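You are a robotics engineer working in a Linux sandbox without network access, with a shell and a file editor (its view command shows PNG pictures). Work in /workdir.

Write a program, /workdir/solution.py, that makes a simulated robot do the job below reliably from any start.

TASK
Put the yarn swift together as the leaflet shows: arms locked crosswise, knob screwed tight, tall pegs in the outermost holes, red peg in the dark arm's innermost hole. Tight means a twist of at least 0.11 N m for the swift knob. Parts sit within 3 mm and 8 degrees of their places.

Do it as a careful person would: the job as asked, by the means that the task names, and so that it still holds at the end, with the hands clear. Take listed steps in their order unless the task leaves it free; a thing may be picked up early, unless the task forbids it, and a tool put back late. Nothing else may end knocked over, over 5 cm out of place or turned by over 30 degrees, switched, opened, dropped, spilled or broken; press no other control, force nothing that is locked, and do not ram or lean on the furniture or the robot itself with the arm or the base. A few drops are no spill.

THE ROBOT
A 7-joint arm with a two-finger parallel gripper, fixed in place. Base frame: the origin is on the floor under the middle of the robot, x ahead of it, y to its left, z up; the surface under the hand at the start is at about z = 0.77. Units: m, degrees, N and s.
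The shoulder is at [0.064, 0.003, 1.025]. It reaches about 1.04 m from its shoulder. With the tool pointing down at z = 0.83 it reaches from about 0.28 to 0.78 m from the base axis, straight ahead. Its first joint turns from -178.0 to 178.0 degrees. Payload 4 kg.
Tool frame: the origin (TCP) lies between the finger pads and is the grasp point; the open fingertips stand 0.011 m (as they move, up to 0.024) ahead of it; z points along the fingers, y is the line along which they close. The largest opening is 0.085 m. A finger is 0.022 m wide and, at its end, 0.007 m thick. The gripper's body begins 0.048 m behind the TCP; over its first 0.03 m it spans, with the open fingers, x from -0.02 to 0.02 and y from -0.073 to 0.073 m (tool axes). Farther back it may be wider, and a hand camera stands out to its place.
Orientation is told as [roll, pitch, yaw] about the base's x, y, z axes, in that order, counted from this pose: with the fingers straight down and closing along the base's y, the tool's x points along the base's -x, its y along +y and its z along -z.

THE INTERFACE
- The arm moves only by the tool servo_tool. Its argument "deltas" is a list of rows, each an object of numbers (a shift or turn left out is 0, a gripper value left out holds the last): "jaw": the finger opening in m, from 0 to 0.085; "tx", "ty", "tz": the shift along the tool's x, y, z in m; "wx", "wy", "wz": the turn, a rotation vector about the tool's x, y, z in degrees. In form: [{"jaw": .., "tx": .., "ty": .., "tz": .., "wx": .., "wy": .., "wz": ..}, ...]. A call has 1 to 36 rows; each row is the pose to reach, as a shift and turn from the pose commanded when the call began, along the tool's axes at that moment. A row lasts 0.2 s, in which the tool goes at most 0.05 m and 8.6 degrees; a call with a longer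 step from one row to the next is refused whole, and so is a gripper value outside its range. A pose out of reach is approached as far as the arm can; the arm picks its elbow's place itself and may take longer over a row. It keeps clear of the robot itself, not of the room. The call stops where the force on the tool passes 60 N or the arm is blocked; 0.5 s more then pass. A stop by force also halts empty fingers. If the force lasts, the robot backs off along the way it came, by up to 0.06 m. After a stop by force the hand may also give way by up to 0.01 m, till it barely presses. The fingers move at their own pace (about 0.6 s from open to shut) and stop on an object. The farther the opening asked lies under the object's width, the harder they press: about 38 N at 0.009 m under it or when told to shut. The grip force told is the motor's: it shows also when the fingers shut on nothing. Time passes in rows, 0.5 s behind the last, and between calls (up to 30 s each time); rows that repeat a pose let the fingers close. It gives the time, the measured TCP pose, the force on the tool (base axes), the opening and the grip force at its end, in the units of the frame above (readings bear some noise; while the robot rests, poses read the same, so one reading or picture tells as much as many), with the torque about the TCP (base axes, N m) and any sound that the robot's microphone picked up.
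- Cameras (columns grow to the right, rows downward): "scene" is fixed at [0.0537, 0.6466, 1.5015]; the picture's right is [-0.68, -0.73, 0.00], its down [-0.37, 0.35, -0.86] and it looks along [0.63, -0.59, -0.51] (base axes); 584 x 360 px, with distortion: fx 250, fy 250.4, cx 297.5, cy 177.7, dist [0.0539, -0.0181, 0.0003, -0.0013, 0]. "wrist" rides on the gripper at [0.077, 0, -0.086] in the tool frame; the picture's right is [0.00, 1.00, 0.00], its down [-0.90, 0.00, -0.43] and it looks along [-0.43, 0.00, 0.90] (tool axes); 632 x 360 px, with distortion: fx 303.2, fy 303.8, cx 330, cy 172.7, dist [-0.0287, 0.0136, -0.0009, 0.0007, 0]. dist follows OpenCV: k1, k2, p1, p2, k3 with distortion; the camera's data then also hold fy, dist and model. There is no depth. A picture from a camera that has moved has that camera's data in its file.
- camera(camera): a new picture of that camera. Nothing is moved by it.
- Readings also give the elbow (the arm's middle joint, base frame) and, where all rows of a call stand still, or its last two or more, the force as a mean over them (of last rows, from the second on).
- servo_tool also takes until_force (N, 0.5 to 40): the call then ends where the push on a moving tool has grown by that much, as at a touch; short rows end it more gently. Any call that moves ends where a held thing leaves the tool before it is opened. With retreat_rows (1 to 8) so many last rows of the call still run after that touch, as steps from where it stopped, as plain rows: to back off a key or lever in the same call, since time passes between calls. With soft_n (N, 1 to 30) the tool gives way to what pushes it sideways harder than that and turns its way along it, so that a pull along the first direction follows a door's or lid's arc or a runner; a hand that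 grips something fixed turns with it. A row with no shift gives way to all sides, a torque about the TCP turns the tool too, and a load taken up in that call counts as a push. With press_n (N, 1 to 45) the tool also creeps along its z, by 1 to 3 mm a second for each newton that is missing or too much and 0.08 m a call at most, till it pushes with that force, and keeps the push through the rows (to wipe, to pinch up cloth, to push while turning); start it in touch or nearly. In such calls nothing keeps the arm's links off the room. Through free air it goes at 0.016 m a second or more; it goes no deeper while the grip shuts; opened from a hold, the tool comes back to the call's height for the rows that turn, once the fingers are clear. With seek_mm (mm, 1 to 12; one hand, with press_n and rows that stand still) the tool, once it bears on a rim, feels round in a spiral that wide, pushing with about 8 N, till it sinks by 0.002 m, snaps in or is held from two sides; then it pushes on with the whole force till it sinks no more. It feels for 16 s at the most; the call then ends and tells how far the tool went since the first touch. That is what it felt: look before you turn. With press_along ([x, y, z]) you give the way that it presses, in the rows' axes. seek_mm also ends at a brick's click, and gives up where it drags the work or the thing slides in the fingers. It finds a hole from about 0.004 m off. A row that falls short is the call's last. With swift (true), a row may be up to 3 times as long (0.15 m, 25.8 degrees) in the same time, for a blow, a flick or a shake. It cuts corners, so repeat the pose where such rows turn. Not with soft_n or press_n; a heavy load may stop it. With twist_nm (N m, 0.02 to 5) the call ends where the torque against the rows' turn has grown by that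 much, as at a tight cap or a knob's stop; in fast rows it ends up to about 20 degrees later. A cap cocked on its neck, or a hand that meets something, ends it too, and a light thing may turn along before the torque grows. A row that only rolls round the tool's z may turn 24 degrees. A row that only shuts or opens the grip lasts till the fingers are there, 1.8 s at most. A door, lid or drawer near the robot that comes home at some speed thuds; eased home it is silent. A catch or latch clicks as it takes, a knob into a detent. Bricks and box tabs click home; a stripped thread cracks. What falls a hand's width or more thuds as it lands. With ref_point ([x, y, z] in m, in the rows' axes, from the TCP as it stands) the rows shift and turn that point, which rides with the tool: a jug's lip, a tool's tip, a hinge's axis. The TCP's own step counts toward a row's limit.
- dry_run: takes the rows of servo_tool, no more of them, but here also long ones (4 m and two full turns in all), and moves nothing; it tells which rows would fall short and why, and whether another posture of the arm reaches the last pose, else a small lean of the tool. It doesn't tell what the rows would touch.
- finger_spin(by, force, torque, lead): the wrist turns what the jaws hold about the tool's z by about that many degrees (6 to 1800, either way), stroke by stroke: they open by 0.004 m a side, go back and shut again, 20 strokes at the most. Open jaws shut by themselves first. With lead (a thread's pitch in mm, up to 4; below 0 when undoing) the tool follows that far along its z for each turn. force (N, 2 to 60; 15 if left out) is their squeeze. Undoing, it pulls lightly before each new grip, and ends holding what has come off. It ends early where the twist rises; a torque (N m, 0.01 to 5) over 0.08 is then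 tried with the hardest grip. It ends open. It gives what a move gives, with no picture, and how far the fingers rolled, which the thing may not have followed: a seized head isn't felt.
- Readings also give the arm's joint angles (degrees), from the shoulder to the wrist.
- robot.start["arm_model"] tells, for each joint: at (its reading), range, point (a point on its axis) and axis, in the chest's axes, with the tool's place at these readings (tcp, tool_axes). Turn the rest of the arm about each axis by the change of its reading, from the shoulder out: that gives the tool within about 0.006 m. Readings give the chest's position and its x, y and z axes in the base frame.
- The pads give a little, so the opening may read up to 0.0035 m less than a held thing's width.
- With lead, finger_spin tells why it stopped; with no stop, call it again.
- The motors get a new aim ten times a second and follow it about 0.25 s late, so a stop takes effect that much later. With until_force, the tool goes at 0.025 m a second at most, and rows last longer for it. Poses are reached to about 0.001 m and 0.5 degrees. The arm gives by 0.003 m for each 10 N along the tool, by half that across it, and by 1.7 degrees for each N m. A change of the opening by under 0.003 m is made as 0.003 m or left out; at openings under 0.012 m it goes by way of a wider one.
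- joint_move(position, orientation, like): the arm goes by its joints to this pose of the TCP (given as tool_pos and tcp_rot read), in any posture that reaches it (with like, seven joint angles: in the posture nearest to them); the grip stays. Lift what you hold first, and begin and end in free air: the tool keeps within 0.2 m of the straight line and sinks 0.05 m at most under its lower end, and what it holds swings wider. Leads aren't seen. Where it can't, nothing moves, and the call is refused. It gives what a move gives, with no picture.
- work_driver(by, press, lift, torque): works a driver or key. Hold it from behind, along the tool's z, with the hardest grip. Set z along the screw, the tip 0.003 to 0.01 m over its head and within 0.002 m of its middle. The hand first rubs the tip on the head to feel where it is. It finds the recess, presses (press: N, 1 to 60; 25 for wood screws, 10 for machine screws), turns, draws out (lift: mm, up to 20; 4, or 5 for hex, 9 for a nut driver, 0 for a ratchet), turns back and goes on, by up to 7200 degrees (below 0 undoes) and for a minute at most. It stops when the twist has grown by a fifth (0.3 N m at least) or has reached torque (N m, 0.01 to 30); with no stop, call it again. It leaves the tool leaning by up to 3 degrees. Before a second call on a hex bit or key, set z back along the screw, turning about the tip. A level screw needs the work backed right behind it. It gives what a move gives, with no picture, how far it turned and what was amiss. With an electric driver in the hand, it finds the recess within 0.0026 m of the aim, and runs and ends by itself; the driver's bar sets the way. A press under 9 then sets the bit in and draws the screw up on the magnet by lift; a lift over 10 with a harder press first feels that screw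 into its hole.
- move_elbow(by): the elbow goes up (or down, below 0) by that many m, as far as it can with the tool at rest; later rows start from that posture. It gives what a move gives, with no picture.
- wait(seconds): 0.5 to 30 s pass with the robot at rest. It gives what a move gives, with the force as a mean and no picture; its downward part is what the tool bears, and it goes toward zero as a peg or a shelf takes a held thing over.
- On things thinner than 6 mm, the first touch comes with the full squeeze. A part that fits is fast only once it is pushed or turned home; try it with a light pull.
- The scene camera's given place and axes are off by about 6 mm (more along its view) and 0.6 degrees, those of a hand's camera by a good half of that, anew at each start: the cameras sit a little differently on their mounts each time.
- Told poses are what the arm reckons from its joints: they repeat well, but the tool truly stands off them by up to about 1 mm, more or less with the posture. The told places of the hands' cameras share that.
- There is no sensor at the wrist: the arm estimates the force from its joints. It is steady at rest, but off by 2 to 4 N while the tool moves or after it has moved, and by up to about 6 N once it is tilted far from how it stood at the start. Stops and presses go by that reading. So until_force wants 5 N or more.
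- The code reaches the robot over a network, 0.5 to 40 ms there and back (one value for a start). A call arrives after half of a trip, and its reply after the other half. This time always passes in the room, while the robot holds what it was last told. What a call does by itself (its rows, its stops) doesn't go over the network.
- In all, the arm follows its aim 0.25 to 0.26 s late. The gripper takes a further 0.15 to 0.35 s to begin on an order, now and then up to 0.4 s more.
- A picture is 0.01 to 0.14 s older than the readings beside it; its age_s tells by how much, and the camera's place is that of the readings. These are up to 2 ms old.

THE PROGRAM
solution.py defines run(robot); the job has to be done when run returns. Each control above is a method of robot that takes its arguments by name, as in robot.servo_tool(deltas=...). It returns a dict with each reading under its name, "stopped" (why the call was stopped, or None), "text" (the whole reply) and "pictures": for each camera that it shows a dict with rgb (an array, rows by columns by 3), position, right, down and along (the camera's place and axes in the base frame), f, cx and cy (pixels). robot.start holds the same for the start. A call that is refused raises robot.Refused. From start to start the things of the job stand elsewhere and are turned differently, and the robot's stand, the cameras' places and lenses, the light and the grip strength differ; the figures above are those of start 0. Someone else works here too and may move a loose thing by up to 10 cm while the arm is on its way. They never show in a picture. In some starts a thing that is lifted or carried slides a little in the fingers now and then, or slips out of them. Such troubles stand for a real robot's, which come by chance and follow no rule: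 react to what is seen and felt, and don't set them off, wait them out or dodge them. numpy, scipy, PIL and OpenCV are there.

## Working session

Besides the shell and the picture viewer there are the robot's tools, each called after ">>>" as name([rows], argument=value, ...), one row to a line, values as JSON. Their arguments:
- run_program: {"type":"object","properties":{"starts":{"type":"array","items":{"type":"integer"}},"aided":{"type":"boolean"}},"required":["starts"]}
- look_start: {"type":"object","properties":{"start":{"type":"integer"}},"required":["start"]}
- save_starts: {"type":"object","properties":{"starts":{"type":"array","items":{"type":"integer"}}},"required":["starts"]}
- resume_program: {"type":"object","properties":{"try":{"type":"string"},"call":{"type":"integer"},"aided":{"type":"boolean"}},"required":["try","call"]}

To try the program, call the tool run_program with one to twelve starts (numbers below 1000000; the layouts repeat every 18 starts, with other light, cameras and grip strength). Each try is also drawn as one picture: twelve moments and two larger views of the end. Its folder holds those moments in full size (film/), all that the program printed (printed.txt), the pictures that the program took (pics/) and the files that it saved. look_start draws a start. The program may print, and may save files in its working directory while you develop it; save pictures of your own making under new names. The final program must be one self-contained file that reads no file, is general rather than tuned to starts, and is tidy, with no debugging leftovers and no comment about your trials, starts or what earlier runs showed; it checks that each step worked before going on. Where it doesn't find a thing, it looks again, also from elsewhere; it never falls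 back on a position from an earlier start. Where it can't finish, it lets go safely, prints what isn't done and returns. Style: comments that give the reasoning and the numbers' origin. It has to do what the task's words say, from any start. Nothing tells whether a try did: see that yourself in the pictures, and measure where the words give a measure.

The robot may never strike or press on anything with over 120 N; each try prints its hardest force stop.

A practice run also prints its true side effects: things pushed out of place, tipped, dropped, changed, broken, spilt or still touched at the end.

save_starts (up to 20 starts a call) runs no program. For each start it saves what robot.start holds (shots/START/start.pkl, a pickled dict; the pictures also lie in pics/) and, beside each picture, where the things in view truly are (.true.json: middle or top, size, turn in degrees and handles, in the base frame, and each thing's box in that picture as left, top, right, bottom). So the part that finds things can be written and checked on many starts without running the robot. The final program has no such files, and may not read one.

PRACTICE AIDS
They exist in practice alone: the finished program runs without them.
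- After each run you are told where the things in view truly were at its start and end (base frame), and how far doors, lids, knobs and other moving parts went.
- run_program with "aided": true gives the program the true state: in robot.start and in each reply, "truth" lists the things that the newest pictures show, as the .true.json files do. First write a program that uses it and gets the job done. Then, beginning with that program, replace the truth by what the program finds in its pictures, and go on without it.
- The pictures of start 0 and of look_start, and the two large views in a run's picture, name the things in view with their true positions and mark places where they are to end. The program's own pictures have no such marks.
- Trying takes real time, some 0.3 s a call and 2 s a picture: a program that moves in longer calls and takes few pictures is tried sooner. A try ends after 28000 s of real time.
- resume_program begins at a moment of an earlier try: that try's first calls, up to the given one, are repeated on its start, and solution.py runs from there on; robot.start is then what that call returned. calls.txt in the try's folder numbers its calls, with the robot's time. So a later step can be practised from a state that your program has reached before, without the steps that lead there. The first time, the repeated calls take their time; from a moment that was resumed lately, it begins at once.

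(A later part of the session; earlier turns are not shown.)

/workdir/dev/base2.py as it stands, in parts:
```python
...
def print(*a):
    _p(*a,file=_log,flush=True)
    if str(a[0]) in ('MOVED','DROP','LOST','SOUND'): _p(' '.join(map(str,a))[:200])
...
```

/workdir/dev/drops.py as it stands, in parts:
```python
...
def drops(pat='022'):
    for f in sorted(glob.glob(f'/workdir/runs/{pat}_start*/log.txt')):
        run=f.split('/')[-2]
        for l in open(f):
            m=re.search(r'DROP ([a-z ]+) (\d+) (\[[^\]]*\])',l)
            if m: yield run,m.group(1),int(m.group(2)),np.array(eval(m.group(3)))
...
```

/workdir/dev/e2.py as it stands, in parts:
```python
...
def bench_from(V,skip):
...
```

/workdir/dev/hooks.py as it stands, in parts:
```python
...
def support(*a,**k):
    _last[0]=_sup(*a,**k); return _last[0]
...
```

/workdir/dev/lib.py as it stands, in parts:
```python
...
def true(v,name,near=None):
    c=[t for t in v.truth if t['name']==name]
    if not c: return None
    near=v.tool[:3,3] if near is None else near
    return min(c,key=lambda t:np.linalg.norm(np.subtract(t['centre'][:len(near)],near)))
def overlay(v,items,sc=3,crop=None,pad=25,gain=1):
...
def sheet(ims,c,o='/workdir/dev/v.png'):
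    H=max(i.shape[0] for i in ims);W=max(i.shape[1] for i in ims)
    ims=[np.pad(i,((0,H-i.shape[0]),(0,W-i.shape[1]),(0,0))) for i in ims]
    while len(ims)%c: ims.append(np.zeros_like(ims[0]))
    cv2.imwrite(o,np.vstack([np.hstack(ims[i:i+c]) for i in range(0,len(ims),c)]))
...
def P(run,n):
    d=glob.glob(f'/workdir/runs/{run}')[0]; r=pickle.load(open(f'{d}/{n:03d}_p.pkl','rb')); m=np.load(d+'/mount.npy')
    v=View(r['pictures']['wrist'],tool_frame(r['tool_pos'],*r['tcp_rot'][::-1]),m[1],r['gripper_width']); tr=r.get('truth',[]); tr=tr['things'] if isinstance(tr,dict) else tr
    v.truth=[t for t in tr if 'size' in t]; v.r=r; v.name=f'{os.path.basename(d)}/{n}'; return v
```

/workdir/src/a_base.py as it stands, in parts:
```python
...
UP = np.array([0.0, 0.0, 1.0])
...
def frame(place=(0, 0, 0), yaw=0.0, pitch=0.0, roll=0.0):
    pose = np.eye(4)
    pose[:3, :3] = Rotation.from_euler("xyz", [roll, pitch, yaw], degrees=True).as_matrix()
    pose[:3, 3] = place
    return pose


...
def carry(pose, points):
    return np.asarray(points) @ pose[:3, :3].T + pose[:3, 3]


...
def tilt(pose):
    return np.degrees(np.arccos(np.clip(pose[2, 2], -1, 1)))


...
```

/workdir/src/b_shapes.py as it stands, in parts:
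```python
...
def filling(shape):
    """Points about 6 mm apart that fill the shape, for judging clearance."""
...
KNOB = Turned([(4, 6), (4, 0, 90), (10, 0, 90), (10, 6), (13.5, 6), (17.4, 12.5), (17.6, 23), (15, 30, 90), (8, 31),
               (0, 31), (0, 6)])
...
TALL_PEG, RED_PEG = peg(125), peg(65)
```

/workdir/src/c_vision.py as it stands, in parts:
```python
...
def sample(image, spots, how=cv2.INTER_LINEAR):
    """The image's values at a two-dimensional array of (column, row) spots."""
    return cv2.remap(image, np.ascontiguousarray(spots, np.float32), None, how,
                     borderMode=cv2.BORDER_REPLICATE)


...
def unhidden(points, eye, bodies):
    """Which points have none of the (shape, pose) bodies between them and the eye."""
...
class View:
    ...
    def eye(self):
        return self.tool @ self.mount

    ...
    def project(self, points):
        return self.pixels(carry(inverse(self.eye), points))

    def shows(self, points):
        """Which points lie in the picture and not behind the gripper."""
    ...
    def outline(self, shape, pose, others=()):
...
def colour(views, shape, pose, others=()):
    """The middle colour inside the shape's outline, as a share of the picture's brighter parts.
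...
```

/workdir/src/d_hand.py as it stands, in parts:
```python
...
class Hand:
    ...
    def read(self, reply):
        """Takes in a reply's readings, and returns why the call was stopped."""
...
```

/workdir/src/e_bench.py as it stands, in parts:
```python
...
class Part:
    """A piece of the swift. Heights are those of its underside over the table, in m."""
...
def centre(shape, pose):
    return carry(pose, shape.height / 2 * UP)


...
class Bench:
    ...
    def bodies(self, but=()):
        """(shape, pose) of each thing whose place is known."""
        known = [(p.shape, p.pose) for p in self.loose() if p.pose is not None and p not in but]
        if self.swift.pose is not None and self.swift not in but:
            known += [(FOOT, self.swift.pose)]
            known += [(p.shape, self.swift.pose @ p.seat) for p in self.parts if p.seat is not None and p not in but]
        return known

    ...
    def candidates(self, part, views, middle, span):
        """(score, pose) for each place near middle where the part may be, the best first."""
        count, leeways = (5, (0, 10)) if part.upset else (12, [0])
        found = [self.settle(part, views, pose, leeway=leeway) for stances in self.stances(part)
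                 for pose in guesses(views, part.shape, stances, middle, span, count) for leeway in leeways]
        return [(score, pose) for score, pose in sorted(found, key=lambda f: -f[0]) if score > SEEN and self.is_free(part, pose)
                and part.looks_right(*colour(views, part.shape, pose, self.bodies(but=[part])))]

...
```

```bash
cd /workdir && grep -A400 "INJECTED drop of the knob" runs/023_start24/log.txt | grep -v "  at \[.*, 22.0, 0.0\]\|cand \(foot\|red\)\|follow foot\|finger_spin" | cut -c1-190
```

```text
[ 335.5 c156 p60] SETBACK INJECTED drop of the knob
[ 380.7 c172 p66]   at [0.506, 0.322, 1.0, 212.506, 22.625, 0.0] [33, 21, -5, 94, 6, 42, -8]
[ 382.7 c174 p67]   at [0.462, 0.383, 1.0, 219.694, 30.289, 0.0] [40, 18, -6, 102, 10, 30, -13]
[ 384.4 c177 p69]   cand tall peg 3 0.14 0.66 [0.441, 0.304, 0.779] t0 | 0.65 [0.442, 0.404, 0.779] t0 | 0.59 [0.442, 0.354, 0.779] t0 err [ 0.  -0.1 -0.5] tilt 0.3/0
[ 392.8 c183 p72]   cand tall peg 3 0.14 0.62 [0.441, 0.255, 0.779] t0 | 0.59 [0.442, 0.354, 0.779] t0 | 0.56 [0.442, 0.404, 0.779] t0 err [ 1.   0.3 -0.5] tilt 0.4/0
[ 392.8 c183 p72]   cand tall peg 3 0.14 0.59 [0.442, 0.354, 0.779] t0 | 0.56 [0.442, 0.404, 0.779] t0 err [ 0.7  0.1 -0.5] tilt 0.1/0
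[ 392.8 c183 p72]   cand tall peg 3 0.14 0.57 [0.442, 0.404, 0.779] t0 err [ 0.1  0.3 -0.5] tilt 0.2/0
[ 392.8 c183 p72]   cand knob 3 0.14 0.50 [0.5, 0.265, 0.796] t0 | 0.50 [0.515, 0.27, 0.814] t90 | 0.45 [0.515, 0.27, 0.815] t89 err [ 1.   0.6 -1.5] tilt 0.0/90
[ 392.8 c183 p72] PICK knob [0.5, 0.265, 0.796] tilt 0 heading 0
[ 416.1 c184 p72]   at [0.5, 0.265, 0.881, 180.0, 0.0, 0.0] [31, 37, -1, 87, 1, 57, -31]
[ 416.1 c185 p73]   follow knob 0.45 err [ 1.2 -0.8 -1.5] tilt 0.0/90 moved 1.4 -0.0
[ 419.4 c187 p74] SETBACK the knob is no longer where it was
[ 419.4 c187 p74]   follow knob 0.33 err [ 1.2 -0.8 -1.5] tilt 0.0/90 moved 0.0 0.0
[ 466.7 c203 p80]   at [0.506, 0.323, 1.0, 212.515, 22.646, 0.0] [30, 21, -9, 94, 8, 43, -10]
[ 468.7 c205 p81]   at [0.462, 0.383, 1.0, 219.701, 30.31, 0.0] [38, 18, -9, 102, 12, 30, -15]
[ 470.4 c208 p83]   cand tall peg 3 0.14 0.67 [0.441, 0.304, 0.779] t0 | 0.65 [0.442, 0.404, 0.779] t0 | 0.61 [0.442, 0.354, 0.779] t0 err [ 0.4 -0.  -0.5] tilt 0.3/0
[ 479.0 c214 p86]   cand tall peg 3 0.14 0.62 [0.441, 0.254, 0.779] t0 | 0.59 [0.441, 0.354, 0.779] t0 | 0.55 [0.442, 0.405, 0.779] t0 err [ 1.   0.1 -0.5] tilt 0.3/0
[ 479.0 c214 p86]   cand tall peg 3 0.14 0.59 [0.441, 0.354, 0.779] t0 | 0.55 [0.442, 0.405, 0.779] t0 err [ 0.7  0.1 -0.5] tilt 0.2/0
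[ 479.0 c214 p86]   cand tall peg 3 0.14 0.56 [0.442, 0.405, 0.779] t0 err [ 0.1  0.6 -0.5] tilt 0.3/0
[ 479.0 c214 p86]   cand knob 3 0.14 0.50 [0.515, 0.27, 0.814] t90 | 0.49 [0.5, 0.265, 0.796] t0 | 0.46 [0.515, 0.27, 0.814] t90 err [1.3 0.9 0.6] tilt 90.0/90
[ 479.0 c214 p86] PICK knob [0.515, 0.27, 0.814] tilt 90 heading -161
[ 504.9 c215 p86]   at [0.503, 0.266, 0.876, 198.553, 0.0, 0.0] [28, 38, -5, 86, 4, 56, -15]
[ 504.9 c216 p87]   follow knob 0.63 err [ 0.6 -0.6  0.6] tilt 90.0/90 moved 2.0 -1.6
[ 508.1 c218 p88]   follow knob 0.44 err [-0.  -0.3  0.6] tilt 90.0/90 moved 0.6 -0.5
[ 511.1 c221 p89]   grip knob 0.54 err [-0.4 -0.2 -1.1] tilt 93.0/90 w 0.0344 in tool [12.4  0.2  6.7]
[ 511.1 c221 p89] SET DOWN [0.583, 0.283, 0.814] tilt 90 heading 104
[ 516.0 c222 p89]   at [0.58, 0.295, 0.861, 105.0, -3.052, 0.0] [36, 48, 17, 69, -17, 64, -92]
[ 516.0 c223 p90]   grip knob 0.67 err [ 0.3  0.  -0.1] tilt 90.7/87 w 0.0344 in tool [13.1  0.1  5.7]
[ 522.0 c226 p90] PICK knob [0.583, 0.283, 0.814] tilt 90 heading 104
[ 525.0 c227 p90]   at [0.576, 0.31, 0.876, 104.217, 50.0, -0.0] [58, 74, 36, 32, 10, 102, -115]
[ 525.0 c228 p91]   follow knob 0.56 err [0.8 0.3 0.6] tilt 90.0/90 moved 1.5 1.3
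[ 528.1 c230 p92]   follow knob 0.52 err [ 0.3 -0.6  0.6] tilt 90.0/90 moved 1.2 -0.2
[ 531.3 c232 p92] PUT knob
[ 538.2 c234 p92]   at [0.536, 0.103, 0.94, 242.062, -39.899, -0.528] [24, 53, -4, 55, 25, 105, 34]
[ 538.2 c235 p93]   grip knob 0.51 err [ 1.  -0.2 -0.5] tilt 1.0/1 w 0.0349 in tool [12.6  0.7 27.2]
[ 541.0 c237 p94]   grip knob 0.54 err [ 0.4 -0.3 -0.7] tilt 0.3/1 w 0.0349 in tool [12.4  0.3 27.4]
[ 549.2 c240 p94]   at [0.534, 0.096, 0.953, 190.16, 0.0, 0.0] [11, 28, -1, 87, 0, 65, -2]
[ 735.6 c248 p94] CALL move_elbow None [0.5333, 0.095, 0.9452] [0.0, 2.4, -1.2] 0.0528 ['out of reach, approached as far as the arm can: row 1']
[ 735.6 c249 p95]   sits knob True 0.76 err [ 0.3 -0.7 -0. ] tilt 0.3/0 off nominal [-0.5  0.1  0. ]
[ 735.6 c249 p95] PICK tall peg [0.441, 0.254, 0.779] tilt 0 heading -73
[ 738.6 c250 p95] CALL move_elbow None [0.5334, 0.0946, 0.9452] [0.3, 2.4, -1.8] 0.0528 ['out of reach, approached as far as the arm can: row 1']
[ 741.5 c251 p95]   at [0.441, 0.251, 0.951, 89.972, -18.281, 0.089] [26, 21, 6, 103, -24, 53, -97]
[ 741.5 c252 p96]   follow tall peg 0.53 err [ 1.3  0.6 -0.5] tilt 0.2/0 moved 0.7 -0.0
[ 745.5 c254 p97]   follow tall peg 0.44 err [ 0.7  0.  -0.5] tilt 0.3/0 moved 0.7 -0.0
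[ 751.8 c258 p97] SETBACK INJECTED drop of the tall peg
[ 796.3 c274 p103]   at [0.506, 0.322, 1.0, 212.445, 22.675, 0.0] [26, 21, -14, 94, 11, 43, -13]
[ 798.3 c276 p104]   at [0.462, 0.383, 1.0, 219.629, 30.339, 0.0] [34, 19, -15, 102, 16, 30, -18]
[ 800.1 c279 p106]   cand tall peg 3 0.14 0.66 [0.441, 0.304, 0.779] t0 | 0.66 [0.442, 0.404, 0.779] t0 | 0.62 [0.442, 0.354, 0.779] t0 err [ 0.  -0.2 -0.5] tilt 0.2/0
[ 808.7 c285 p109]   cand tall peg 3 0.14 0.58 [0.442, 0.354, 0.779] t0 | 0.52 [0.442, 0.404, 0.779] t0 err [ 0.7  0.2 -0.5] tilt 0.1/0
[ 808.7 c285 p109]   cand tall peg 3 0.14 0.54 [0.442, 0.404, 0.779] t0 err [0.1 0.3 0.5] tilt 0.1/0
[ 808.7 c285 p109]   cand tall peg 3 0.14 0.42 [0.417, 0.202, 0.778] t90 | 0.40 [0.417, 0.203, 0.78] t90 err [0.3 0.7 0.1] tilt 89.9/90
[ 808.7 c285 p109]   cand tall peg 3 0.14 0.42 [0.417, 0.202, 0.778] t90 | 0.42 [0.415, 0.193, 0.778] t90 | 0.40 [0.417, 0.203, 0.78] t90 err [0.3 0.7 0.1] tilt 89.9/90
[ 808.7 c285 p109]   cand tall peg 3 0.14 0.36 [0.423, 0.253, 0.858] t90 | 0.36 [0.419, 0.232, 0.828] t90 err [ 38.4 -76.7  16.1] tilt 90.0/0
[ 808.7 c285 p109]   cand tall peg 3 0.14  
[ 808.7 c285 p109]   cand tall peg 3 0.14 0.36 [0.641, 0.303, 0.858] t90 err [124.   62.6  80.1] tilt 90.0/90
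[ 808.7 c285 p109]   cand tall peg 3 0.6 0.68 [0.316, 0.232, 0.808] t94 | 0.66 [0.315, 0.231, 0.804] t90 | 0.60 [0.828, 0.453, 0.804] t90 err [-114.8    0.3   25. ] tilt 94.4/90
[ 844.8 c290 p111]   at [0.319, 0.212, 1.0, 212.108, 20.97, 0.0] [24, -7, -16, 126, 2, 40, -10]
[ 844.8 c291 p112]   cand tall peg 3 0.14 0.51 [0.412, 0.196, 0.799] t96 | 0.47 [0.417, 0.202, 0.778] t90 | 0.43 [0.417, 0.202, 0.777] t90 err [-4.5 -1.1 14.6] tilt 96.3/90
[ 844.8 c291 p112] PICK tall peg [0.441, 0.304, 0.779] tilt 0 heading -81
[ 867.6 c293 p112]   at [0.441, 0.301, 0.951, 100.0, -18.222, -0.002] [20, 26, -11, 96, -15, 54, -101]
[ 867.6 c294 p113]   follow tall peg 0.50 err [ 0.3  0.6 -0.5] tilt 0.4/0 moved 1.0 -0.0
[ 871.6 c296 p114]   follow tall peg 0.45 err [ 0.2  0.7 -0.5] tilt 0.3/0 moved 0.3 -0.0
[ 877.6 c300 p114] SETBACK INJECTED drop of the tall peg
[ 925.0 c316 p120]   at [0.506, 0.322, 1.0, 212.5, 22.645, 0.0] [16, 23, -29, 94, 21, 45, -21]
[ 927.0 c318 p121]   at [0.462, 0.383, 1.0, 219.686, 30.308, 0.0] [24, 20, -28, 102, 26, 32, -27]
[ 928.8 c321 p123]   cand tall peg 3 0.14 0.64 [0.442, 0.404, 0.779] t0 | 0.56 [0.442, 0.354, 0.779] t0 err [0.1 0.1 0.5] tilt 0.1/0
[ 928.8 c321 p123]   cand tall peg 3 0.14 0.56 [0.442, 0.354, 0.779] t0 err [ 0.7 -0.2  0.5] tilt 0.1/0
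[ 928.8 c321 p123]   cand tall peg 3 0.14 0.71 [0.521, 0.309, 0.804] t90 | 0.70 [0.692, 0.268, 0.804] t90 | 0.68 [0.522, 0.308, 0.802] t90 err [ 0.9 -0.1  0.1] tilt 90.3/90
[ 951.5 c327 p126]   cand tall peg 3 0.14 0.44 [0.417, 0.202, 0.778] t90 | 0.43 [0.571, 0.179, 0.778] t90 | 0.40 [0.417, 0.202, 0.778] t91 err [0.1 0.7 0.1] tilt 90.1/90
[ 972.7 c330 p127]   at [0.534, 0.274, 1.0, 207.205, 22.836, 0.0] [12, 22, -27, 95, 19, 44, -19]
[ 974.9 c333 p129]   cand tall peg 3 0.14 0.40 [0.416, 0.202, 0.778] t90 | 0.39 [0.571, 0.157, 0.778] t90 | 0.39 [0.556, 0.171, 0.778] t90 err [-0.3  0.3  0.1] tilt 90.0/90
[ 974.9 c333 p129]   cand tall peg 3 0.14 0.37 [0.532, 0.329, 0.828] t90 err [ 1.2 17.7 24.1] tilt 90.2/90
[ 974.9 c333 p129]   cand tall peg 3 0.14 0.45 [0.427, 0.214, 0.811] t87 | 0.42 [0.561, 0.207, 0.82] t83 | 0.41 [0.56, 0.211, 0.828] t90 err [11.5 18.5 36.4] tilt 86.6/90
[ 974.9 c333 p129]   cand tall peg 3 0.14 0.36 [0.514, 0.317, 0.828] t90 | 0.35 [0.535, 0.291, 0.778] t90 err [-5.4  8.3 24.1] tilt 90.0/90
[ 974.9 c333 p129]   cand tall peg 3 0.6 0.51 [0.741, 0.404, 0.798] t82 | 0.51 [0.569, 0.172, 0.787] t88 | 0.48 [0.748, 0.422, 0.779] t85 err [195.6  92.2   2.3] tilt 82.2/90
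[1007.1 c334 p129]   at [0.56, 0.215, 1.0, 201.042, 38.0, 0.0] [10, 15, -17, 112, 26, 17, -27]
[1008.9 c336 p130]   at [0.536, 0.27, 1.0, 206.748, 38.0, 0.0] [17, 16, -17, 112, 28, 17, -30]
[1010.4 c338 p131]   at [0.535, 0.272, 1.0, 206.976, 38.0, 0.0] [17, 16, -18, 112, 28, 17, -29]
[1010.4 c339 p132]   cand tall peg 3 0.14 0.49 [0.827, 0.267, 0.858] t90 | 0.47 [0.824, 0.266, 0.862] t90 | 0.39 [0.695, 0.26, 0.828] t90 err [223.4  15.9  54.1] tilt 90.0/90
[1010.4 c339 p132] PICK tall peg [0.442, 0.354, 0.779] tilt 0 heading -140
[1034.8 c341 p132]   at [0.442, 0.351, 0.951, 90.021, -18.057, -0.07] [32, 26, -2, 94, -18, 51, -114]
[1034.8 c342 p133]   follow tall peg 0.54 err [1.1 0.6 0.5] tilt 0.3/0 moved 1.0 -0.0
[1038.8 c344 p134]   follow tall peg 0.48 err [0.5 0.5 0.5] tilt 0.1/0 moved 0.9 -0.0
[1041.7 c346 p134] PUT tall peg
[1048.7 c348 p134]   at [0.698, -0.032, 0.983, 261.75, -17.962, -0.177] [1, 55, -16, 34, 30, 98, 73]
[1048.7 c349 p135]   grip tall peg 0.57 err [ 0.7 -1.  -0.7] tilt 0.6/0 w 0.016 in tool [28.5  0.4 93.4]
[1050.7 c351 p136]   grip tall peg 0.58 err [ 1.1 -0.9 -0.5] tilt 0.2/0 w 0.016 in tool [28.7  0.4 93.4]
[1053.3 c353 p137]   sits tall peg True 0.58 err [ 0.3 -1.   0.3] tilt 0.2/0 off nominal [0.3 0.1 0. ]
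[1056.5 c356 p138]   sits tall peg True 0.78 err [ 0.  -0.9  0.5] tilt 0.0/0 off nominal [0.1 0.2 0. ]
[1056.5 c356 p138] PICK tall peg [0.442, 0.404, 0.779] tilt 0 heading -92
[1062.9 c358 p138]   at [0.444, 0.406, 0.951, 220.029, -17.916, -0.096] [40, 55, -18, 41, 11, 103, -12]
[1062.9 c359 p139]   follow tall peg 0.65 err [0.6 0.2 0.5] tilt 0.1/0 moved 0.6 -0.0
[1066.9 c361 p140]   follow tall peg 0.50 err [0.3 0.  0.5] tilt 0.2/0 moved 0.3 0.0
[1073.3 c365 p140] SETBACK INJECTED drop of the tall peg
[1125.0 c381 p146]   at [0.506, 0.322, 1.0, 212.472, 22.562, 0.0] [19, 22, -24, 94, 18, 44, -18]
[1127.0 c383 p147]   at [0.462, 0.383, 1.0, 219.663, 30.227, 0.0] [27, 20, -24, 102, 23, 32, -24]
[1134.5 c389 p150]   at [0.534, 0.274, 1.0, 207.205, 22.836, 0.0] [16, 22, -21, 95, 15, 43, -15]
[1136.7 c392 p152]   cand tall peg 3 0.14 0.73 [0.517, 0.36, 0.796] t0 | 0.68 [0.516, 0.36, 0.795] t0 | 0.63 [0.522, 0.309, 0.804] t90 err [0.7 0.4 0.5] tilt 0.4/0
[1155.1 c393 p152]   at [0.579, 0.158, 1.0, 195.292, 38.0, 0.0] [8, 15, -12, 113, 18, 15, -18]
[1156.8 c395 p153]   at [0.56, 0.215, 1.0, 201.017, 38.0, 0.0] [14, 15, -12, 112, 20, 16, -21]
[1158.4 c397 p154]   at [0.559, 0.217, 1.0, 201.247, 38.0, 0.0] [15, 15, -12, 112, 20, 16, -22]
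[1158.4 c398 p155]   cand tall peg 3 0.14 0.51 [0.709, 0.304, 0.828] t90 | 0.46 [0.721, 0.465, 0.804] t90 | 0.46 [0.784, 0.26, 0.778] t90 err [192.9   7.2 -29.9] tilt 90.2/0
[1158.4 c398 p155]   cand tall peg 3 0.14 0.69 [0.522, 0.309, 0.804] t90 | 0.65 [0.522, 0.308, 0.801] t90 | 0.60 [0.615, 0.17, 0.804] t90 err [ 1.  -0.   0.1] tilt 90.2/90
[1158.4 c398 p155] PICK tall peg [0.517, 0.36, 0.796] tilt 0 heading -52
[1192.6 c399 p155]   at [0.518, 0.362, 0.968, 250.098, -17.814, -0.316] [37, 59, -25, 31, 28, 109, 22]
[1192.6 c400 p156]   follow tall peg 0.60 err [ 0.8 -0.2  0.5] tilt 0.3/0 moved 0.7 0.0
[1196.6 c402 p157]   follow tall peg 0.55 err [1.3 0.  0.5] tilt 0.2/0 moved 0.6 0.0
[1199.8 c404 p157] PUT tall peg
[1206.5 c406 p157]   at [0.405, -0.069, 0.983, 171.783, -17.862, -0.011] [-16, 23, -8, 93, 3, 82, 0]
[1206.5 c407 p158]   grip tall peg 0.48 err [ 0.6 -1.1  0.5] tilt 0.5/0 w 0.016 in tool [28.8  0.1 92.6]
[1208.6 c409 p159]   grip tall peg 0.43 err [ 1.5 -1.2  0.3] tilt 0.6/0 w 0.016 in tool [28.7  0.1 92.8]
[1211.3 c411 p160]   sits tall peg True 0.48 err [ 1.8 -0.4  0.1] tilt 0.4/0 off nominal [-0.6  0.1  0. ]
[1214.5 c414 p161]   sits tall peg True 0.75 err [ 0.1 -1.2  0.5] tilt 0.3/0 off nominal [-0.8  0.1  0. ]
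[1214.5 c414 p161] PICK tall peg [0.522, 0.309, 0.804] tilt 90 heading -71
[1220.5 c416 p161]   at [0.545, 0.242, 0.897, 288.909, 0.0, 0.0] [7, 44, -36, 78, 27, 67, 62]
[1220.5 c417 p162]   follow tall peg 0.64 err [ 1.2 -0.5  0.1] tilt 90.4/90 moved 0.5 0.1
[1224.5 c419 p163]   follow tall peg 0.70 err [ 1.5 -0.4  0.1] tilt 90.2/90 moved 0.2 0.2
[1227.4 c422 p164]   grip tall peg 0.64 err [ 0.6 -0.   0.9] tilt 89.8/90 w 0.0155 in tool [72.1  0.4 18.1]
[1227.4 c422 p164] SET DOWN [0.589, 0.282, 0.804] tilt 90 heading 165
[1233.4 c424 p164]   at [0.52, 0.301, 0.862, 165.0, 0.087, 0.0] [32, 42, -2, 80, 2, 58, -49]
[1233.4 c425 p165]   grip tall peg 0.66 err [ 0.3 -0.6  0.7] tilt 89.8/90 w 0.0155 in tool [71.9  0.5 18.7]
[1239.7 c428 p165] PICK tall peg [0.589, 0.282, 0.804] tilt 90 heading 165
[1242.4 c429 p165]   at [0.509, 0.304, 0.897, 164.966, 50.0, 0.0] [91, 46, 49, 111, 42, 22, -110]
[1242.4 c430 p166]   follow tall peg 0.67 err [0.5 0.2 0.1] tilt 90.1/90 moved 0.6 43.1
[1246.4 c432 p167]   follow tall peg 0.62 err [ 0.5 -0.1  0.1] tilt 90.4/90 moved 0.3 30.8
[1249.6 c434 p167] PUT tall peg
[1254.2 c435 p167]   at [0.386, 0.23, 0.968, 191.414, -39.916, -0.179] [25, 45, -4, 67, -9, 106, -17]
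[1254.2 c436 p168]   grip tall peg 0.66 err [ 1.7 -0.1  0.8] tilt 0.3/1 w 0.0155 in tool [40.2  0.6 73.7]
[1256.1 c438 p169]   grip tall peg 0.62 err [ 1.8 -0.   0.3] tilt 0.2/1 w 0.0155 in tool [40.4  0.7 73.5]
[1258.7 c440 p170]   sits tall peg True 0.70 err [1.8 0.1 0.1] tilt 0.5/0 off nominal [ 0.4 -0.4  0. ]
[1261.8 c443 p171]   sits tall peg True 0.69 err [ 1.5 -0.5  0.5] tilt 0.3/0 off nominal [0.3 0.2 0. ]
[1261.8 c443 p171] PICK tall peg [0.709, 0.304, 0.828] tilt 90 heading 90
[1267.4 c445 p171]   at [0.709, 0.354, 0.921, 269.959, 0.0, 0.0] [25, 61, -16, 30, 14, 90, 57]
[1267.4 c446 p172] SETBACK the tall peg is no longer where it was
[1267.4 c446 p172]   follow tall peg 0.18 err [230.9 175.2  50.1] tilt 90.2/90 moved 0.0 0.0
[1321.8 c462 p178]   at [0.506, 0.322, 1.0, 212.42, 22.648, 0.0] [23, 22, -19, 94, 14, 43, -16]
[1323.8 c464 p179]   at [0.462, 0.383, 1.0, 219.606, 30.312, 0.0] [30, 19, -19, 102, 19, 31, -22]
[1329.1 c468 p181]   at [0.551, 0.238, 1.0, 203.375, 38.0, 0.0] [18, 15, -11, 112, 19, 16, -21]
[1331.1 c470 p182]   at [0.524, 0.293, 1.0, 209.181, 38.0, 0.0] [26, 15, -10, 112, 22, 16, -24]
[1332.7 c472 p183]   at [0.523, 0.295, 1.0, 209.417, 38.0, 0.0] [26, 15, -10, 112, 22, 16, -24]
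[1332.7 c473 p184]   cand tall peg 3 0.14 0.43 [0.725, 0.267, 0.778] t90 | 0.41 [0.728, 0.267, 0.771] t84 | 0.38 [0.734, 0.471, 0.778] t90 err [309.1  75.7   0.1] tilt 89.8/90
[1332.7 c473 p184]   cand tall peg 3 0.14  
[1332.7 c473 p184]   cand tall peg 3 0.6 0.81 [0.348, 0.214, 0.796] t0 | 0.81 [0.365, 0.225, 0.786] t98 | 0.78 [0.348, 0.215, 0.796] t0 err [-20.5 -12.7 -36.5] tilt 0.0/0
[1369.4 c478 p186]   at [0.3, 0.23, 1.0, 216.017, 20.601, 0.0] [21, -7, -23, 125, 0, 41, -8]
[1369.4 c479 p187]   cand tall peg 3 0.14 0.50 [0.403, 0.323, 0.788] t84 | 0.46 [0.417, 0.203, 0.778] t90 | 0.44 [0.417, 0.204, 0.778] t90 err [-12.6 130.6  16.2] tilt 84.0/90
[1369.4 c479 p187] PICK tall peg [0.403, 0.323, 0.788] tilt 84 heading -2
[1390.7 c480 p187]   at [0.474, 0.321, 0.888, 178.493, 0.0, 0.0] [26, 39, -20, 83, 14, 60, -50]
[1390.7 c481 p188] SETBACK the tall peg is no longer where it was
[1390.7 c481 p188]   follow tall peg 0.13 err [-12.6 130.6  16.2] tilt 84.0/90 moved 0.0 0.0
[1444.9 c497 p194]   at [0.506, 0.322, 1.0, 212.494, 22.605, 0.0] [17, 23, -28, 94, 20, 45, -21]
[1446.9 c499 p195]   at [0.462, 0.383, 1.0, 219.682, 30.269, 0.0] [24, 20, -28, 102, 26, 32, -27]
[1448.7 c502 p197]   cand tall peg 3 0.14 0.46 [0.416, 0.2, 0.778] t90 | 0.43 [0.416, 0.201, 0.776] t88 | 0.39 [0.412, 0.219, 0.813] t96 err [ 0.1 -0.3  0.1] tilt 90.0/90
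[1448.7 c502 p197] PICK tall peg [0.416, 0.2, 0.778] tilt 90 heading -9
[1468.7 c503 p197] CALL move_elbow None [0.4246, 0.3566, 1.0001] [-0.4, 2.0, -2.9] 0.0853 ['out of reach, approached as far as the arm can: row 1']
[1473.2 c504 p197]   at [0.487, 0.189, 0.871, 170.986, 0.0, 0.0] [27, 32, 5, 97, -4, 50, -29]
[1473.2 c505 p198]   follow tall peg 0.32 err [ 0.1 -0.   0.1] tilt 90.0/90 moved 0.9 178.9
[1476.2 c506 p198] CALL servo_tool stopped in row 4: the force on the tool changed by as much as was asked; the commanded pose now lies on the row's line, as far along as the tool got [0.487
[1476.2 c506 p198] SETBACK the arm was stopped on its way
[1530.2 c522 p204]   at [0.506, 0.322, 1.0, 212.457, 22.582, 0.0] [33, 21, -5, 94, 6, 43, -9]
[1532.2 c524 p205]   at [0.462, 0.383, 1.0, 219.647, 30.247, 0.0] [40, 18, -6, 102, 10, 30, -13]
[1542.5 c533 p210]   cand tall peg 3 0.14 0.47 [0.417, 0.202, 0.778] t90 | 0.43 [0.417, 0.202, 0.778] t91 | 0.39 [0.541, 0.183, 0.778] t90 err [0.3 0.7 0.1] tilt 90.0/90
[1542.5 c533 p210] PICK tall peg [0.417, 0.202, 0.778] tilt 90 heading -9
[1565.2 c534 p210]   at [0.466, 0.194, 0.871, 170.617, 0.0, 0.0] [27, 30, 2, 101, -1, 49, -33]
[1565.2 c535 p211]   follow tall peg 0.36 err [ 0.4 -0.3  0.1] tilt 90.2/90 moved 0.7 -0.4
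[1568.5 c536 p211] CALL servo_tool stopped in row 5: the force on the tool changed by as much as was asked; the commanded pose now lies on the row's line, as far along as the tool got [0.466
[1568.5 c536 p211] SETBACK the arm was stopped on its way
[1622.0 c552 p217]   at [0.506, 0.322, 1.0, 212.455, 22.681, 0.0] [32, 21, -7, 94, 7, 43, -9]
[1624.0 c554 p218]   at [0.462, 0.383, 1.0, 219.639, 30.344, 0.0] [40, 18, -7, 102, 11, 30, -15]
[1634.2 c563 p223]   cand tall peg 3 0.14 0.57 [0.417, 0.202, 0.778] t90 | 0.52 [0.417, 0.202, 0.778] t90 | 0.44 [0.55, 0.18, 0.778] t90 err [0.2 0.5 0.1] tilt 89.9/90
[1634.2 c563 p223] PICK tall peg [0.417, 0.202, 0.778] tilt 90 heading -10
[1659.8 c565 p223]   at [0.466, 0.194, 0.871, 350.405, 0.0, 0.0] [16, 32, -14, 100, 9, 50, 136]
[1659.8 c566 p224]   follow tall peg 0.61 err [0.6 0.2 0.1] tilt 90.0/90 moved 0.5 0.4
[1663.9 c568 p225]   follow tall peg 0.65 err [0.7 0.2 0.1] tilt 89.8/90 moved 0.1 -0.5
[1666.8 c571 p226]   grip tall peg 0.65 err [ 0.5 -0.2  0.9] tilt 90.1/90 w 0.0155 in tool [50.2  0.5 17.1]
[1666.8 c571 p226] SET DOWN [0.634, 0.326, 0.804] tilt 90 heading 150
[1676.0 c573 p226]   at [0.591, 0.352, 0.861, 150.0, -0.118, 0.0] [46, 56, 31, 56, -27, 74, -49]
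[1676.0 c574 p227]   grip tall peg -0.02 err [ 0.9 -0.6  3.4] tilt 89.9/131 w 0.0155 in tool [50.2  0.5 17.1]
[1677.6 c575 p227] CALL servo_tool stopped in row 4: the force on the tool changed by as much as was asked; the commanded pose now lies on the row's line, as far along as the tool got [0.590
[1679.1 c576 p227] CALL servo_tool None [0.5909, 0.3523, 0.8594] [-0.1, 1.3, -3.1] 0.0344 ['heard: thud']
[1680.7 c577 p227] PICK tall peg [0.634, 0.326, 0.804] tilt 90 heading 150
[1681.7 c578 p227] CALL move_elbow None [0.5906, 0.3525, 0.9351] [-0.3, 2.0, -0.3] 0.0344 ['out of reach, approached as far as the arm can: row 1']
[1684.7 c579 p227]   at [0.562, 0.368, 0.897, 149.777, 50.0, 0.0] [84, 59, 52, 79, 9, 48, -90]
[1684.7 c580 p228]   follow tall peg 0.27 err [-13.2   8.3   0.1] tilt 90.0/90 moved 1.9 -1.6
[1688.7 c582 p229]   follow tall peg 0.27 err [-13.6   8.5   0.1] tilt 90.0/90 moved 0.5 -2.9
[1691.8 c584 p229] PUT tall peg
[1698.8 c586 p229]   at [0.549, 0.323, 0.966, 283.921, -40.087, 0.587] [52, 60, 8, 36, 28, 106, 60]
[1698.8 c587 p230]   grip tall peg 0.24 err [-0.4 -0.9 16.9] tilt 0.2/0 w 0.0155 in tool [37.8 -1.4 74.7]
[1702.7 c589 p231]   grip tall peg 0.42 err [ 0.5  1.2 15.6] tilt 2.7/0 w 0.0155 in tool [41.6 -0.3 72.6]
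[1706.0 c591 p232]   grip tall peg 0.47 err [ 0.2  2.  15.4] tilt 1.5/0 w 0.0155 in tool [43.5  0.2 71. ]
[1709.5 c593 p233]   grip tall peg 0.36 err [ 0.2  1.2 15.9] tilt 1.4/0 w 0.0155 in tool [44.7  0.4 69.9]
[1715.0 c596 p234]   sits tall peg False 0.42 err [-0.2  1.7 15.3] tilt 0.5/1 off nominal [-0.3  0.8  0. ]
[1715.0 c596 p234] SETBACK the tall peg missed its place
[1716.9 c597 p234] SET DOWN [0.633, 0.328, 0.804] tilt 90 heading 150
[1724.0 c599 p234]   at [0.562, 0.369, 0.862, 150.39, 44.761, 0.016] [78, 58, 42, 79, 13, 46, -92]
[1724.0 c600 p235]   grip tall peg 0.28 err [-13.4   7.7   2. ] tilt 89.9/90 w 0.0155 in tool [44.7  0.4 69.9]
[1733.9 c605 p235] END cpu 833.437176772
```

```bash
cd /workdir/dev; cat > e8.py <<'EOF'
from lib import *
def lying(p,h,t=90): return frame(p,h,t)
ims=[]
R='023_start24'
for n,its in ((198,[]),(211,[]),(225,[]),(227,[]),(155,[lying([.709,.304,.828],90)]),(187,[lying([.403,.323,.788],-2,84)])):
    v=P(R,n); ims.append(overlay(v,[(TALL_PEG,q) for q in its],sc=1))
sheet(ims,2)
print([(t['name'],t['centre'],t['yaw']) for t in P(R,211).truth])
EOF
python e8.py; grep "c506\|c536\|c575" ../runs/023_start24/log.txt | grep CALL | cut -c190-420
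```

```text
[('swift foot', [0.533, 0.096, 0.823], -21.0), ('brass bearing disc', [0.532, 0.096, 0.826], -29.0), ('light swift arm', [0.533, 0.096, 0.841], 64.0), ('dark swift arm', [0.533, 0.096, 0.841], -25.0), ('white collar', [0.533, 0.096, 0.855], -57.0), ('tall swift peg', [0.441, -0.093, 0.895], 160.0), ('tall swift peg', [0.723, 0.006, 0.895], -26.0), ('tall swift peg', [0.343, 0.186, 0.895], 114.0), ('tall swift peg', [0.478, 0.191, 0.778], 80.0), ('short red peg', [0.509, 0.389, 0.811], -91.0), ('swift knob', [0.533, 0.096, 0.877], -41.0), ('peg board', [0.529, 0.328, 0.783], -91.0), ('linen tray', [0.84, 0.365, 0.781], -90.0)]
79, 0.1901, 0.8291] [-1.1, 1.0, 0.3] 0.0336 ["stopped in row 4: the force on the tool changed by as much as was asked; the commanded pose now lies on the row's line, as far along as the tool got"]
6, 0.1942, 0.8244] [0.4, 3.2, 0.4] 0.034 ["stopped in row 5: the force on the tool changed by as much as was asked; the commanded pose now lies on the row's line, as far along as the tool got"]
09, 0.3521, 0.8593] [0.3, 2.0, -3.4] 0.0153 ["stopped in row 4: the force on the tool changed by as much as was asked; the commanded pose now lies on the row's line, as far along as the tool got"]
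```

View /workdir/dev/v.png

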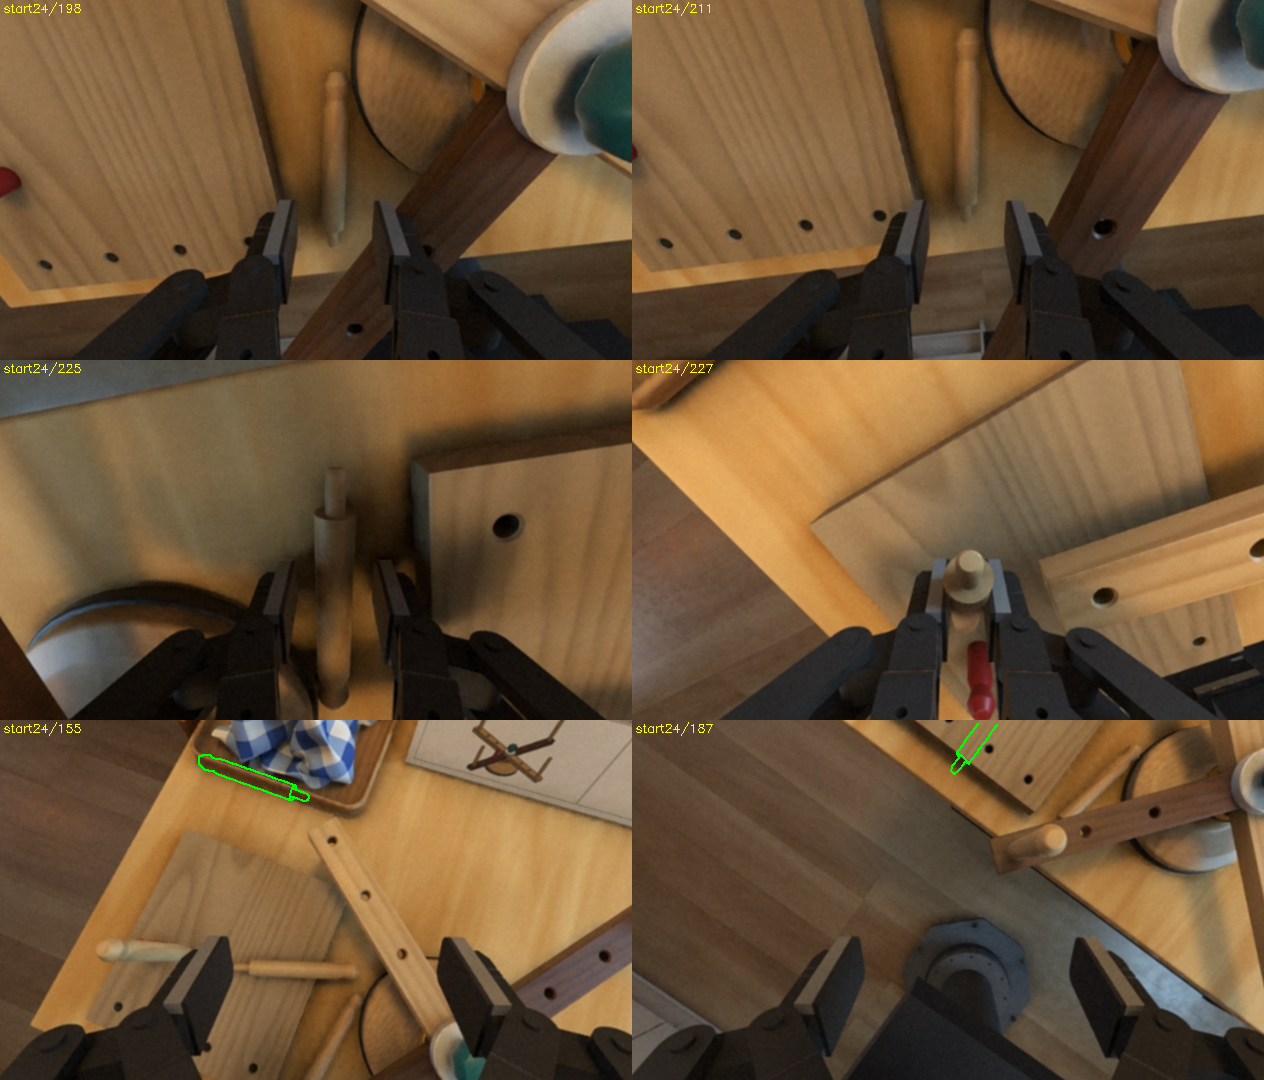

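```bash
cd /workdir/dev; cat > e9.py <<'EOF'
from drops import *
import sys
exec(open('e2.py').read().split('seen={}')[0].split('import sys')[1])
def comp(views,shape,pose,others):
    A=[];X=[]
    for v in views:
        s=v.outline(shape,pose,others)
        if len(s.spots): A.append(((sample(v.grain, s.spots[None])[0] @ [1, 1j]) / (s.normals @ [1, 1j]) ** 2).real); X.append(s.across)
    A=np.concatenate(A);X=np.concatenate(X); pts=carry(pose,filling(shape))
    vis=np.mean([(v.shows(pts)&unhidden(pts,v.eye[:3,3],others)).mean() for v in views]); c=colour(views,shape,pose,others)
    return A[~X].mean() if (~X).any() else 0,A[X].mean(),vis,c.sum(),c[1]/c[0],c[2]/c[0]
sets=[(run,n,spot) for run,nm,n,spot in drops() if nm=='tall peg']
sets+=[('023_start24',n,np.array(s)) for n,s in ((106,(.44,.3)),(109,(.44,.25)),(110,(.36,.22)),(126,(.48,.25)),(130,(.78,.35)),(153,(.7,.28)),(182,(.71,.35)),(185,(.35,.22)),(221,(.48,.2)))]
sets+=[('021_start14',148,np.array([.46,.33])),('021_start22',118,np.array([.55,.3]))]
for i,(run,n,spot) in enumerate(sets):
    if i%2!=int(sys.argv[1]): continue
    V=[P(run,n+k) for k in range(2 if run<'022' else 3)]
    T=[t for v in V for t in v.truth if t['name']=='tall swift peg' and t['tilt']>45]
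    b,free=bench_from([type('V',(),{'truth':[t for t in v.truth if t['tilt']<45]})() for v in V],{'centre':[0,0,0]})
    arms=[t for v in V for t in v.truth if 'swift arm' in t['name'] and t['centre'][2]>.83]
    for p in b.parts:
        for t in arms:
            if p.is_arm and t['name'][:4]==p.name[:4]: p.pose=frame(np.array(t['centre'])-[0,0,.009],t['yaw'])
    part=Part('tall peg',TALL_PEG,lambda r,g,b:True,.009,rests=(0,90),upset=True)
    c=b.candidates(part,V,spot,0.14); shown=[]
    for s,p in c:
        m=centre(TALL_PEG,p)
        if any(np.linalg.norm(m[:2]-q[:2])<.06 for q in shown) or s<.38: continue
        shown.append(m); d=min([np.linalg.norm(m-t['centre']) for t in T]+[9])
        print('TRUE ' if d<.008 else 'near ' if d<.06 else 'false',run[2:],n,f'{s:.2f} t{tilt(p):.0f}',np.round(m,2),np.array(comp(V,TALL_PEG,p,b.bodies())),flush=True)
EOF
(OMP_NUM_THREADS=1 python e9.py 0 > /tmp/o0 2>&1 & OMP_NUM_THREADS=1 python e9.py 1 > /tmp/o1 2>&1; wait); echo "long across vis bright g/r b/r"; cat /tmp/o0 /tmp/o1 | sort
```

```text
long across vis bright g/r b/r
TRUE  1_start14 148 0.75 t90 [0.48 0.28 0.8 ] [0.92 0.56 1.   3.31 0.76 0.45]
TRUE  1_start22 118 0.60 t90 [0.5  0.24 0.8 ] [0.89 0.38 0.78 3.46 0.74 0.43]
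TRUE  2_start23 31 0.53 t90 [0.55 0.23 0.78] [0.74 0.31 0.9  2.9  0.8  0.53]
TRUE  2_start23 36 0.51 t90 [0.55 0.23 0.78] [0.68 0.32 0.85 3.63 0.81 0.55]
TRUE  2_start24 33 0.59 t101 [0.43 0.18 0.79] [0.82 0.42 1.   3.52 0.82 0.58]
TRUE  2_start24 38 0.56 t102 [0.43 0.18 0.79] [0.82 0.35 0.82 3.17 0.81 0.56]
TRUE  2_start25 36 0.64 t90 [0.51 0.18 0.78] [0.84 0.49 1.   3.11 0.77 0.51]
TRUE  2_start25 41 0.63 t90 [0.51 0.18 0.78] [0.79 0.44 1.   3.21 0.74 0.45]
TRUE  2_start26 32 0.46 t90 [0.48 0.2  0.78] [0.79 0.2  1.   2.96 0.77 0.46]
TRUE  2_start26 37 0.48 t90 [0.48 0.2  0.78] [0.73 0.25 0.99 2.9  0.75 0.44]
TRUE  2_start27 30 0.60 t90 [0.32 0.19 0.78] [0.77 0.41 1.   2.92 0.73 0.47]
TRUE  2_start27 35 0.45 t90 [0.36 0.25 0.78] [0.74 0.2  0.96 2.38 0.67 0.34]
TRUE  2_start27 35 0.60 t90 [0.32 0.18 0.78] [0.82 0.44 0.88 2.46 0.67 0.38]
TRUE  2_start28 36 0.52 t90 [0.42 0.15 0.78] [0.74 0.31 1.   3.   0.77 0.49]
TRUE  2_start28 41 0.56 t101 [0.47 0.18 0.79] [0.85 0.36 0.89 3.34 0.81 0.52]
TRUE  2_start29 27 0.51 t90 [0.53 0.21 0.78] [0.55 0.36 0.9  2.96 0.79 0.52]
TRUE  2_start29 32 0.51 t90 [0.53 0.21 0.78] [0.55 0.36 0.81 3.4  0.82 0.57]
TRUE  2_start30 32 0.43 t90 [0.42 0.11 0.78] [0.62 0.22 0.91 2.9  0.79 0.5 ]
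TRUE  2_start30 37 0.55 t95 [0.43 0.16 0.8 ] [0.87 0.36 0.93 2.38 0.72 0.42]
TRUE  3_start24 106 0.42 t90 [0.48 0.19 0.78] [0.56 0.26 0.59 2.24 0.68 0.32]
TRUE  3_start24 109 0.46 t90 [0.48 0.19 0.78] [0.67 0.25 0.93 3.36 0.69 0.37]
TRUE  3_start24 110 0.46 t90 [0.48 0.19 0.78] [0.68 0.25 0.9  3.61 0.68 0.35]
TRUE  3_start24 126 0.43 t90 [0.48 0.19 0.78] [0.67 0.2  0.99 2.94 0.7  0.4 ]
TRUE  3_start24 126 0.63 t90 [0.54 0.25 0.8 ] [0.85 0.41 1.   2.66 0.73 0.44]
TRUE  3_start24 221 0.58 t90 [0.48 0.19 0.78] [0.71 0.38 0.96 2.79 0.7  0.39]
false 1_start14 148 0.39 t90 [0.36 0.37 0.8 ] [0.44 0.22 0.9  2.51 0.73 0.39]
false 1_start22 118 0.53 t90 [0.68 0.21 0.86] [0.77 0.31 0.47 3.6  0.72 0.38]
false 2_start23 31 0.44 t92 [0.53 0.3  0.8 ] [0.56 0.31 0.97 2.89 0.8  0.55]
false 2_start25 36 0.50 t90 [0.52 0.32 0.83] [0.34 0.45 0.49 2.47 0.75 0.49]
false 2_start27 30 0.40 t90 [0.22 0.19 0.86] [0.41 0.26 0.45 0.47 0.92 0.96]
false 2_start28 36 0.38 t90 [0.41 0.31 0.86] [0.57 0.18 1.   2.47 0.72 0.39]
false 2_start29 32 0.40 t90 [0.42 0.48 0.78] [0.72 0.15 0.95 1.41 0.77 0.55]
false 3_start24 106 0.60 t90 [0.37 0.2  0.78] [0.32 0.59 0.06 1.17 0.59 0.28]
false 3_start24 110 0.39 t90 [0.43 0.34 0.8 ] [0.41 0.25 0.96 2.63 0.74 0.47]
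false 3_start24 130 0.41 t90 [0.72 0.4  0.8 ] [0.9  0.09 1.   1.24 0.64 0.28]
false 3_start24 130 0.49 t90 [0.76 0.27 0.86] [0.59 0.31 0.89 1.88 0.65 0.33]
false 3_start24 130 0.57 t90 [0.82 0.27 0.78] [0.69 0.39 0.97 1.82 0.64 0.33]
false 3_start24 153 0.43 t90 [0.73 0.4  0.78] [0.94 0.11 1.   1.19 0.63 0.3 ]
false 3_start24 153 0.46 t82 [0.77 0.26 0.85] [0.63 0.31 0.92 1.81 0.63 0.32]
false 3_start24 153 0.46 t90 [0.77 0.32 0.78] [0.23 0.41 1.   2.16 1.11 1.26]
false 3_start24 182 0.52 t90 [0.81 0.27 0.78] [0.66 0.33 1.   2.12 0.65 0.33]
false 3_start24 185 0.39 t90 [0.22 0.19 0.86] [0.33 0.29 0.61 0.82 0.95 0.94]
false 3_start24 221 0.62 t90 [0.56 0.28 0.8 ] [0.61 0.81 0.01 3.33 0.8  0.52]
near  2_start28 41 0.42 t90 [0.41 0.14 0.78] [0.68 0.2  0.84 2.93 0.74 0.46]
near  3_start24 185 0.51 t98 [0.47 0.19 0.8 ] [0.53 0.43 0.86 2.77 0.66 0.32]
```

```bash
cd /workdir/dev; grep -h "cand tall peg 2" ../runs/02[01]*/log.txt | grep -o "^.*0.14 0.[0-9]* [^|]* v[0-9.]*" | awk '{print $NF}' | sort | uniq -c | head -8 | tr '\n' ' '; cat > e10.py <<'EOF'
from lib import *
ims=[]
for run,n in (('023_start23',96),('023_start23',97),('023_start24',93),('023_start24',94),('023_start23',94),('023_start24',91),('023_start24',70),('023_start24',71)):
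    v=P(run,n); t=true(v,'swift knob')
    if t['tilt']>10: p=max((frame(t['centre'],y,t['tilt'])@frame(-.0155*UP) for y in range(0,360,3)),key=lambda q:support([v],KNOB,q))
    else: p=frame(t['centre'])@frame(-.0155*UP)
    sc=300/(75*0.12/np.linalg.norm(v.eye[:3,3]-t['centre'])*1.6); w=300/sc
    ims.append(cv2.getRectSubPix(overlay(v,[],sc=round(sc),gain=1.4),(300,300),tuple(map(float,v.project(np.array(t['centre']))*round(sc)))))
    ims.append(cv2.getRectSubPix(overlay(v,[(KNOB,p)],sc=round(sc),gain=1.4),(300,300),tuple(map(float,v.project(np.array(t['centre']))*round(sc))))); print(run,n,f'{support([v],KNOB,p):.2f}',t['tilt'],t['size'])
sheet(ims,4)
EOF
python e10.py
```

```text
      1 v1.8       7 v1.9       6 v2.0      15 v2.1      11 v2.2      11 v2.3      10 v2.4      12 v2.5 023_start23 96 0.36 4 [0.036, 0.036, 0.031]
023_start23 97 0.34 1 [0.036, 0.036, 0.031]
023_start24 93 0.42 1 [0.036, 0.036, 0.031]
023_start24 94 0.40 1 [0.036, 0.036, 0.031]
023_start23 94 0.58 90 [0.036, 0.036, 0.031]
023_start24 91 0.57 90 [0.036, 0.036, 0.031]
023_start24 70 0.47 90 [0.036, 0.036, 0.031]
023_start24 71 0.48 90 [0.036, 0.036, 0.031]
```

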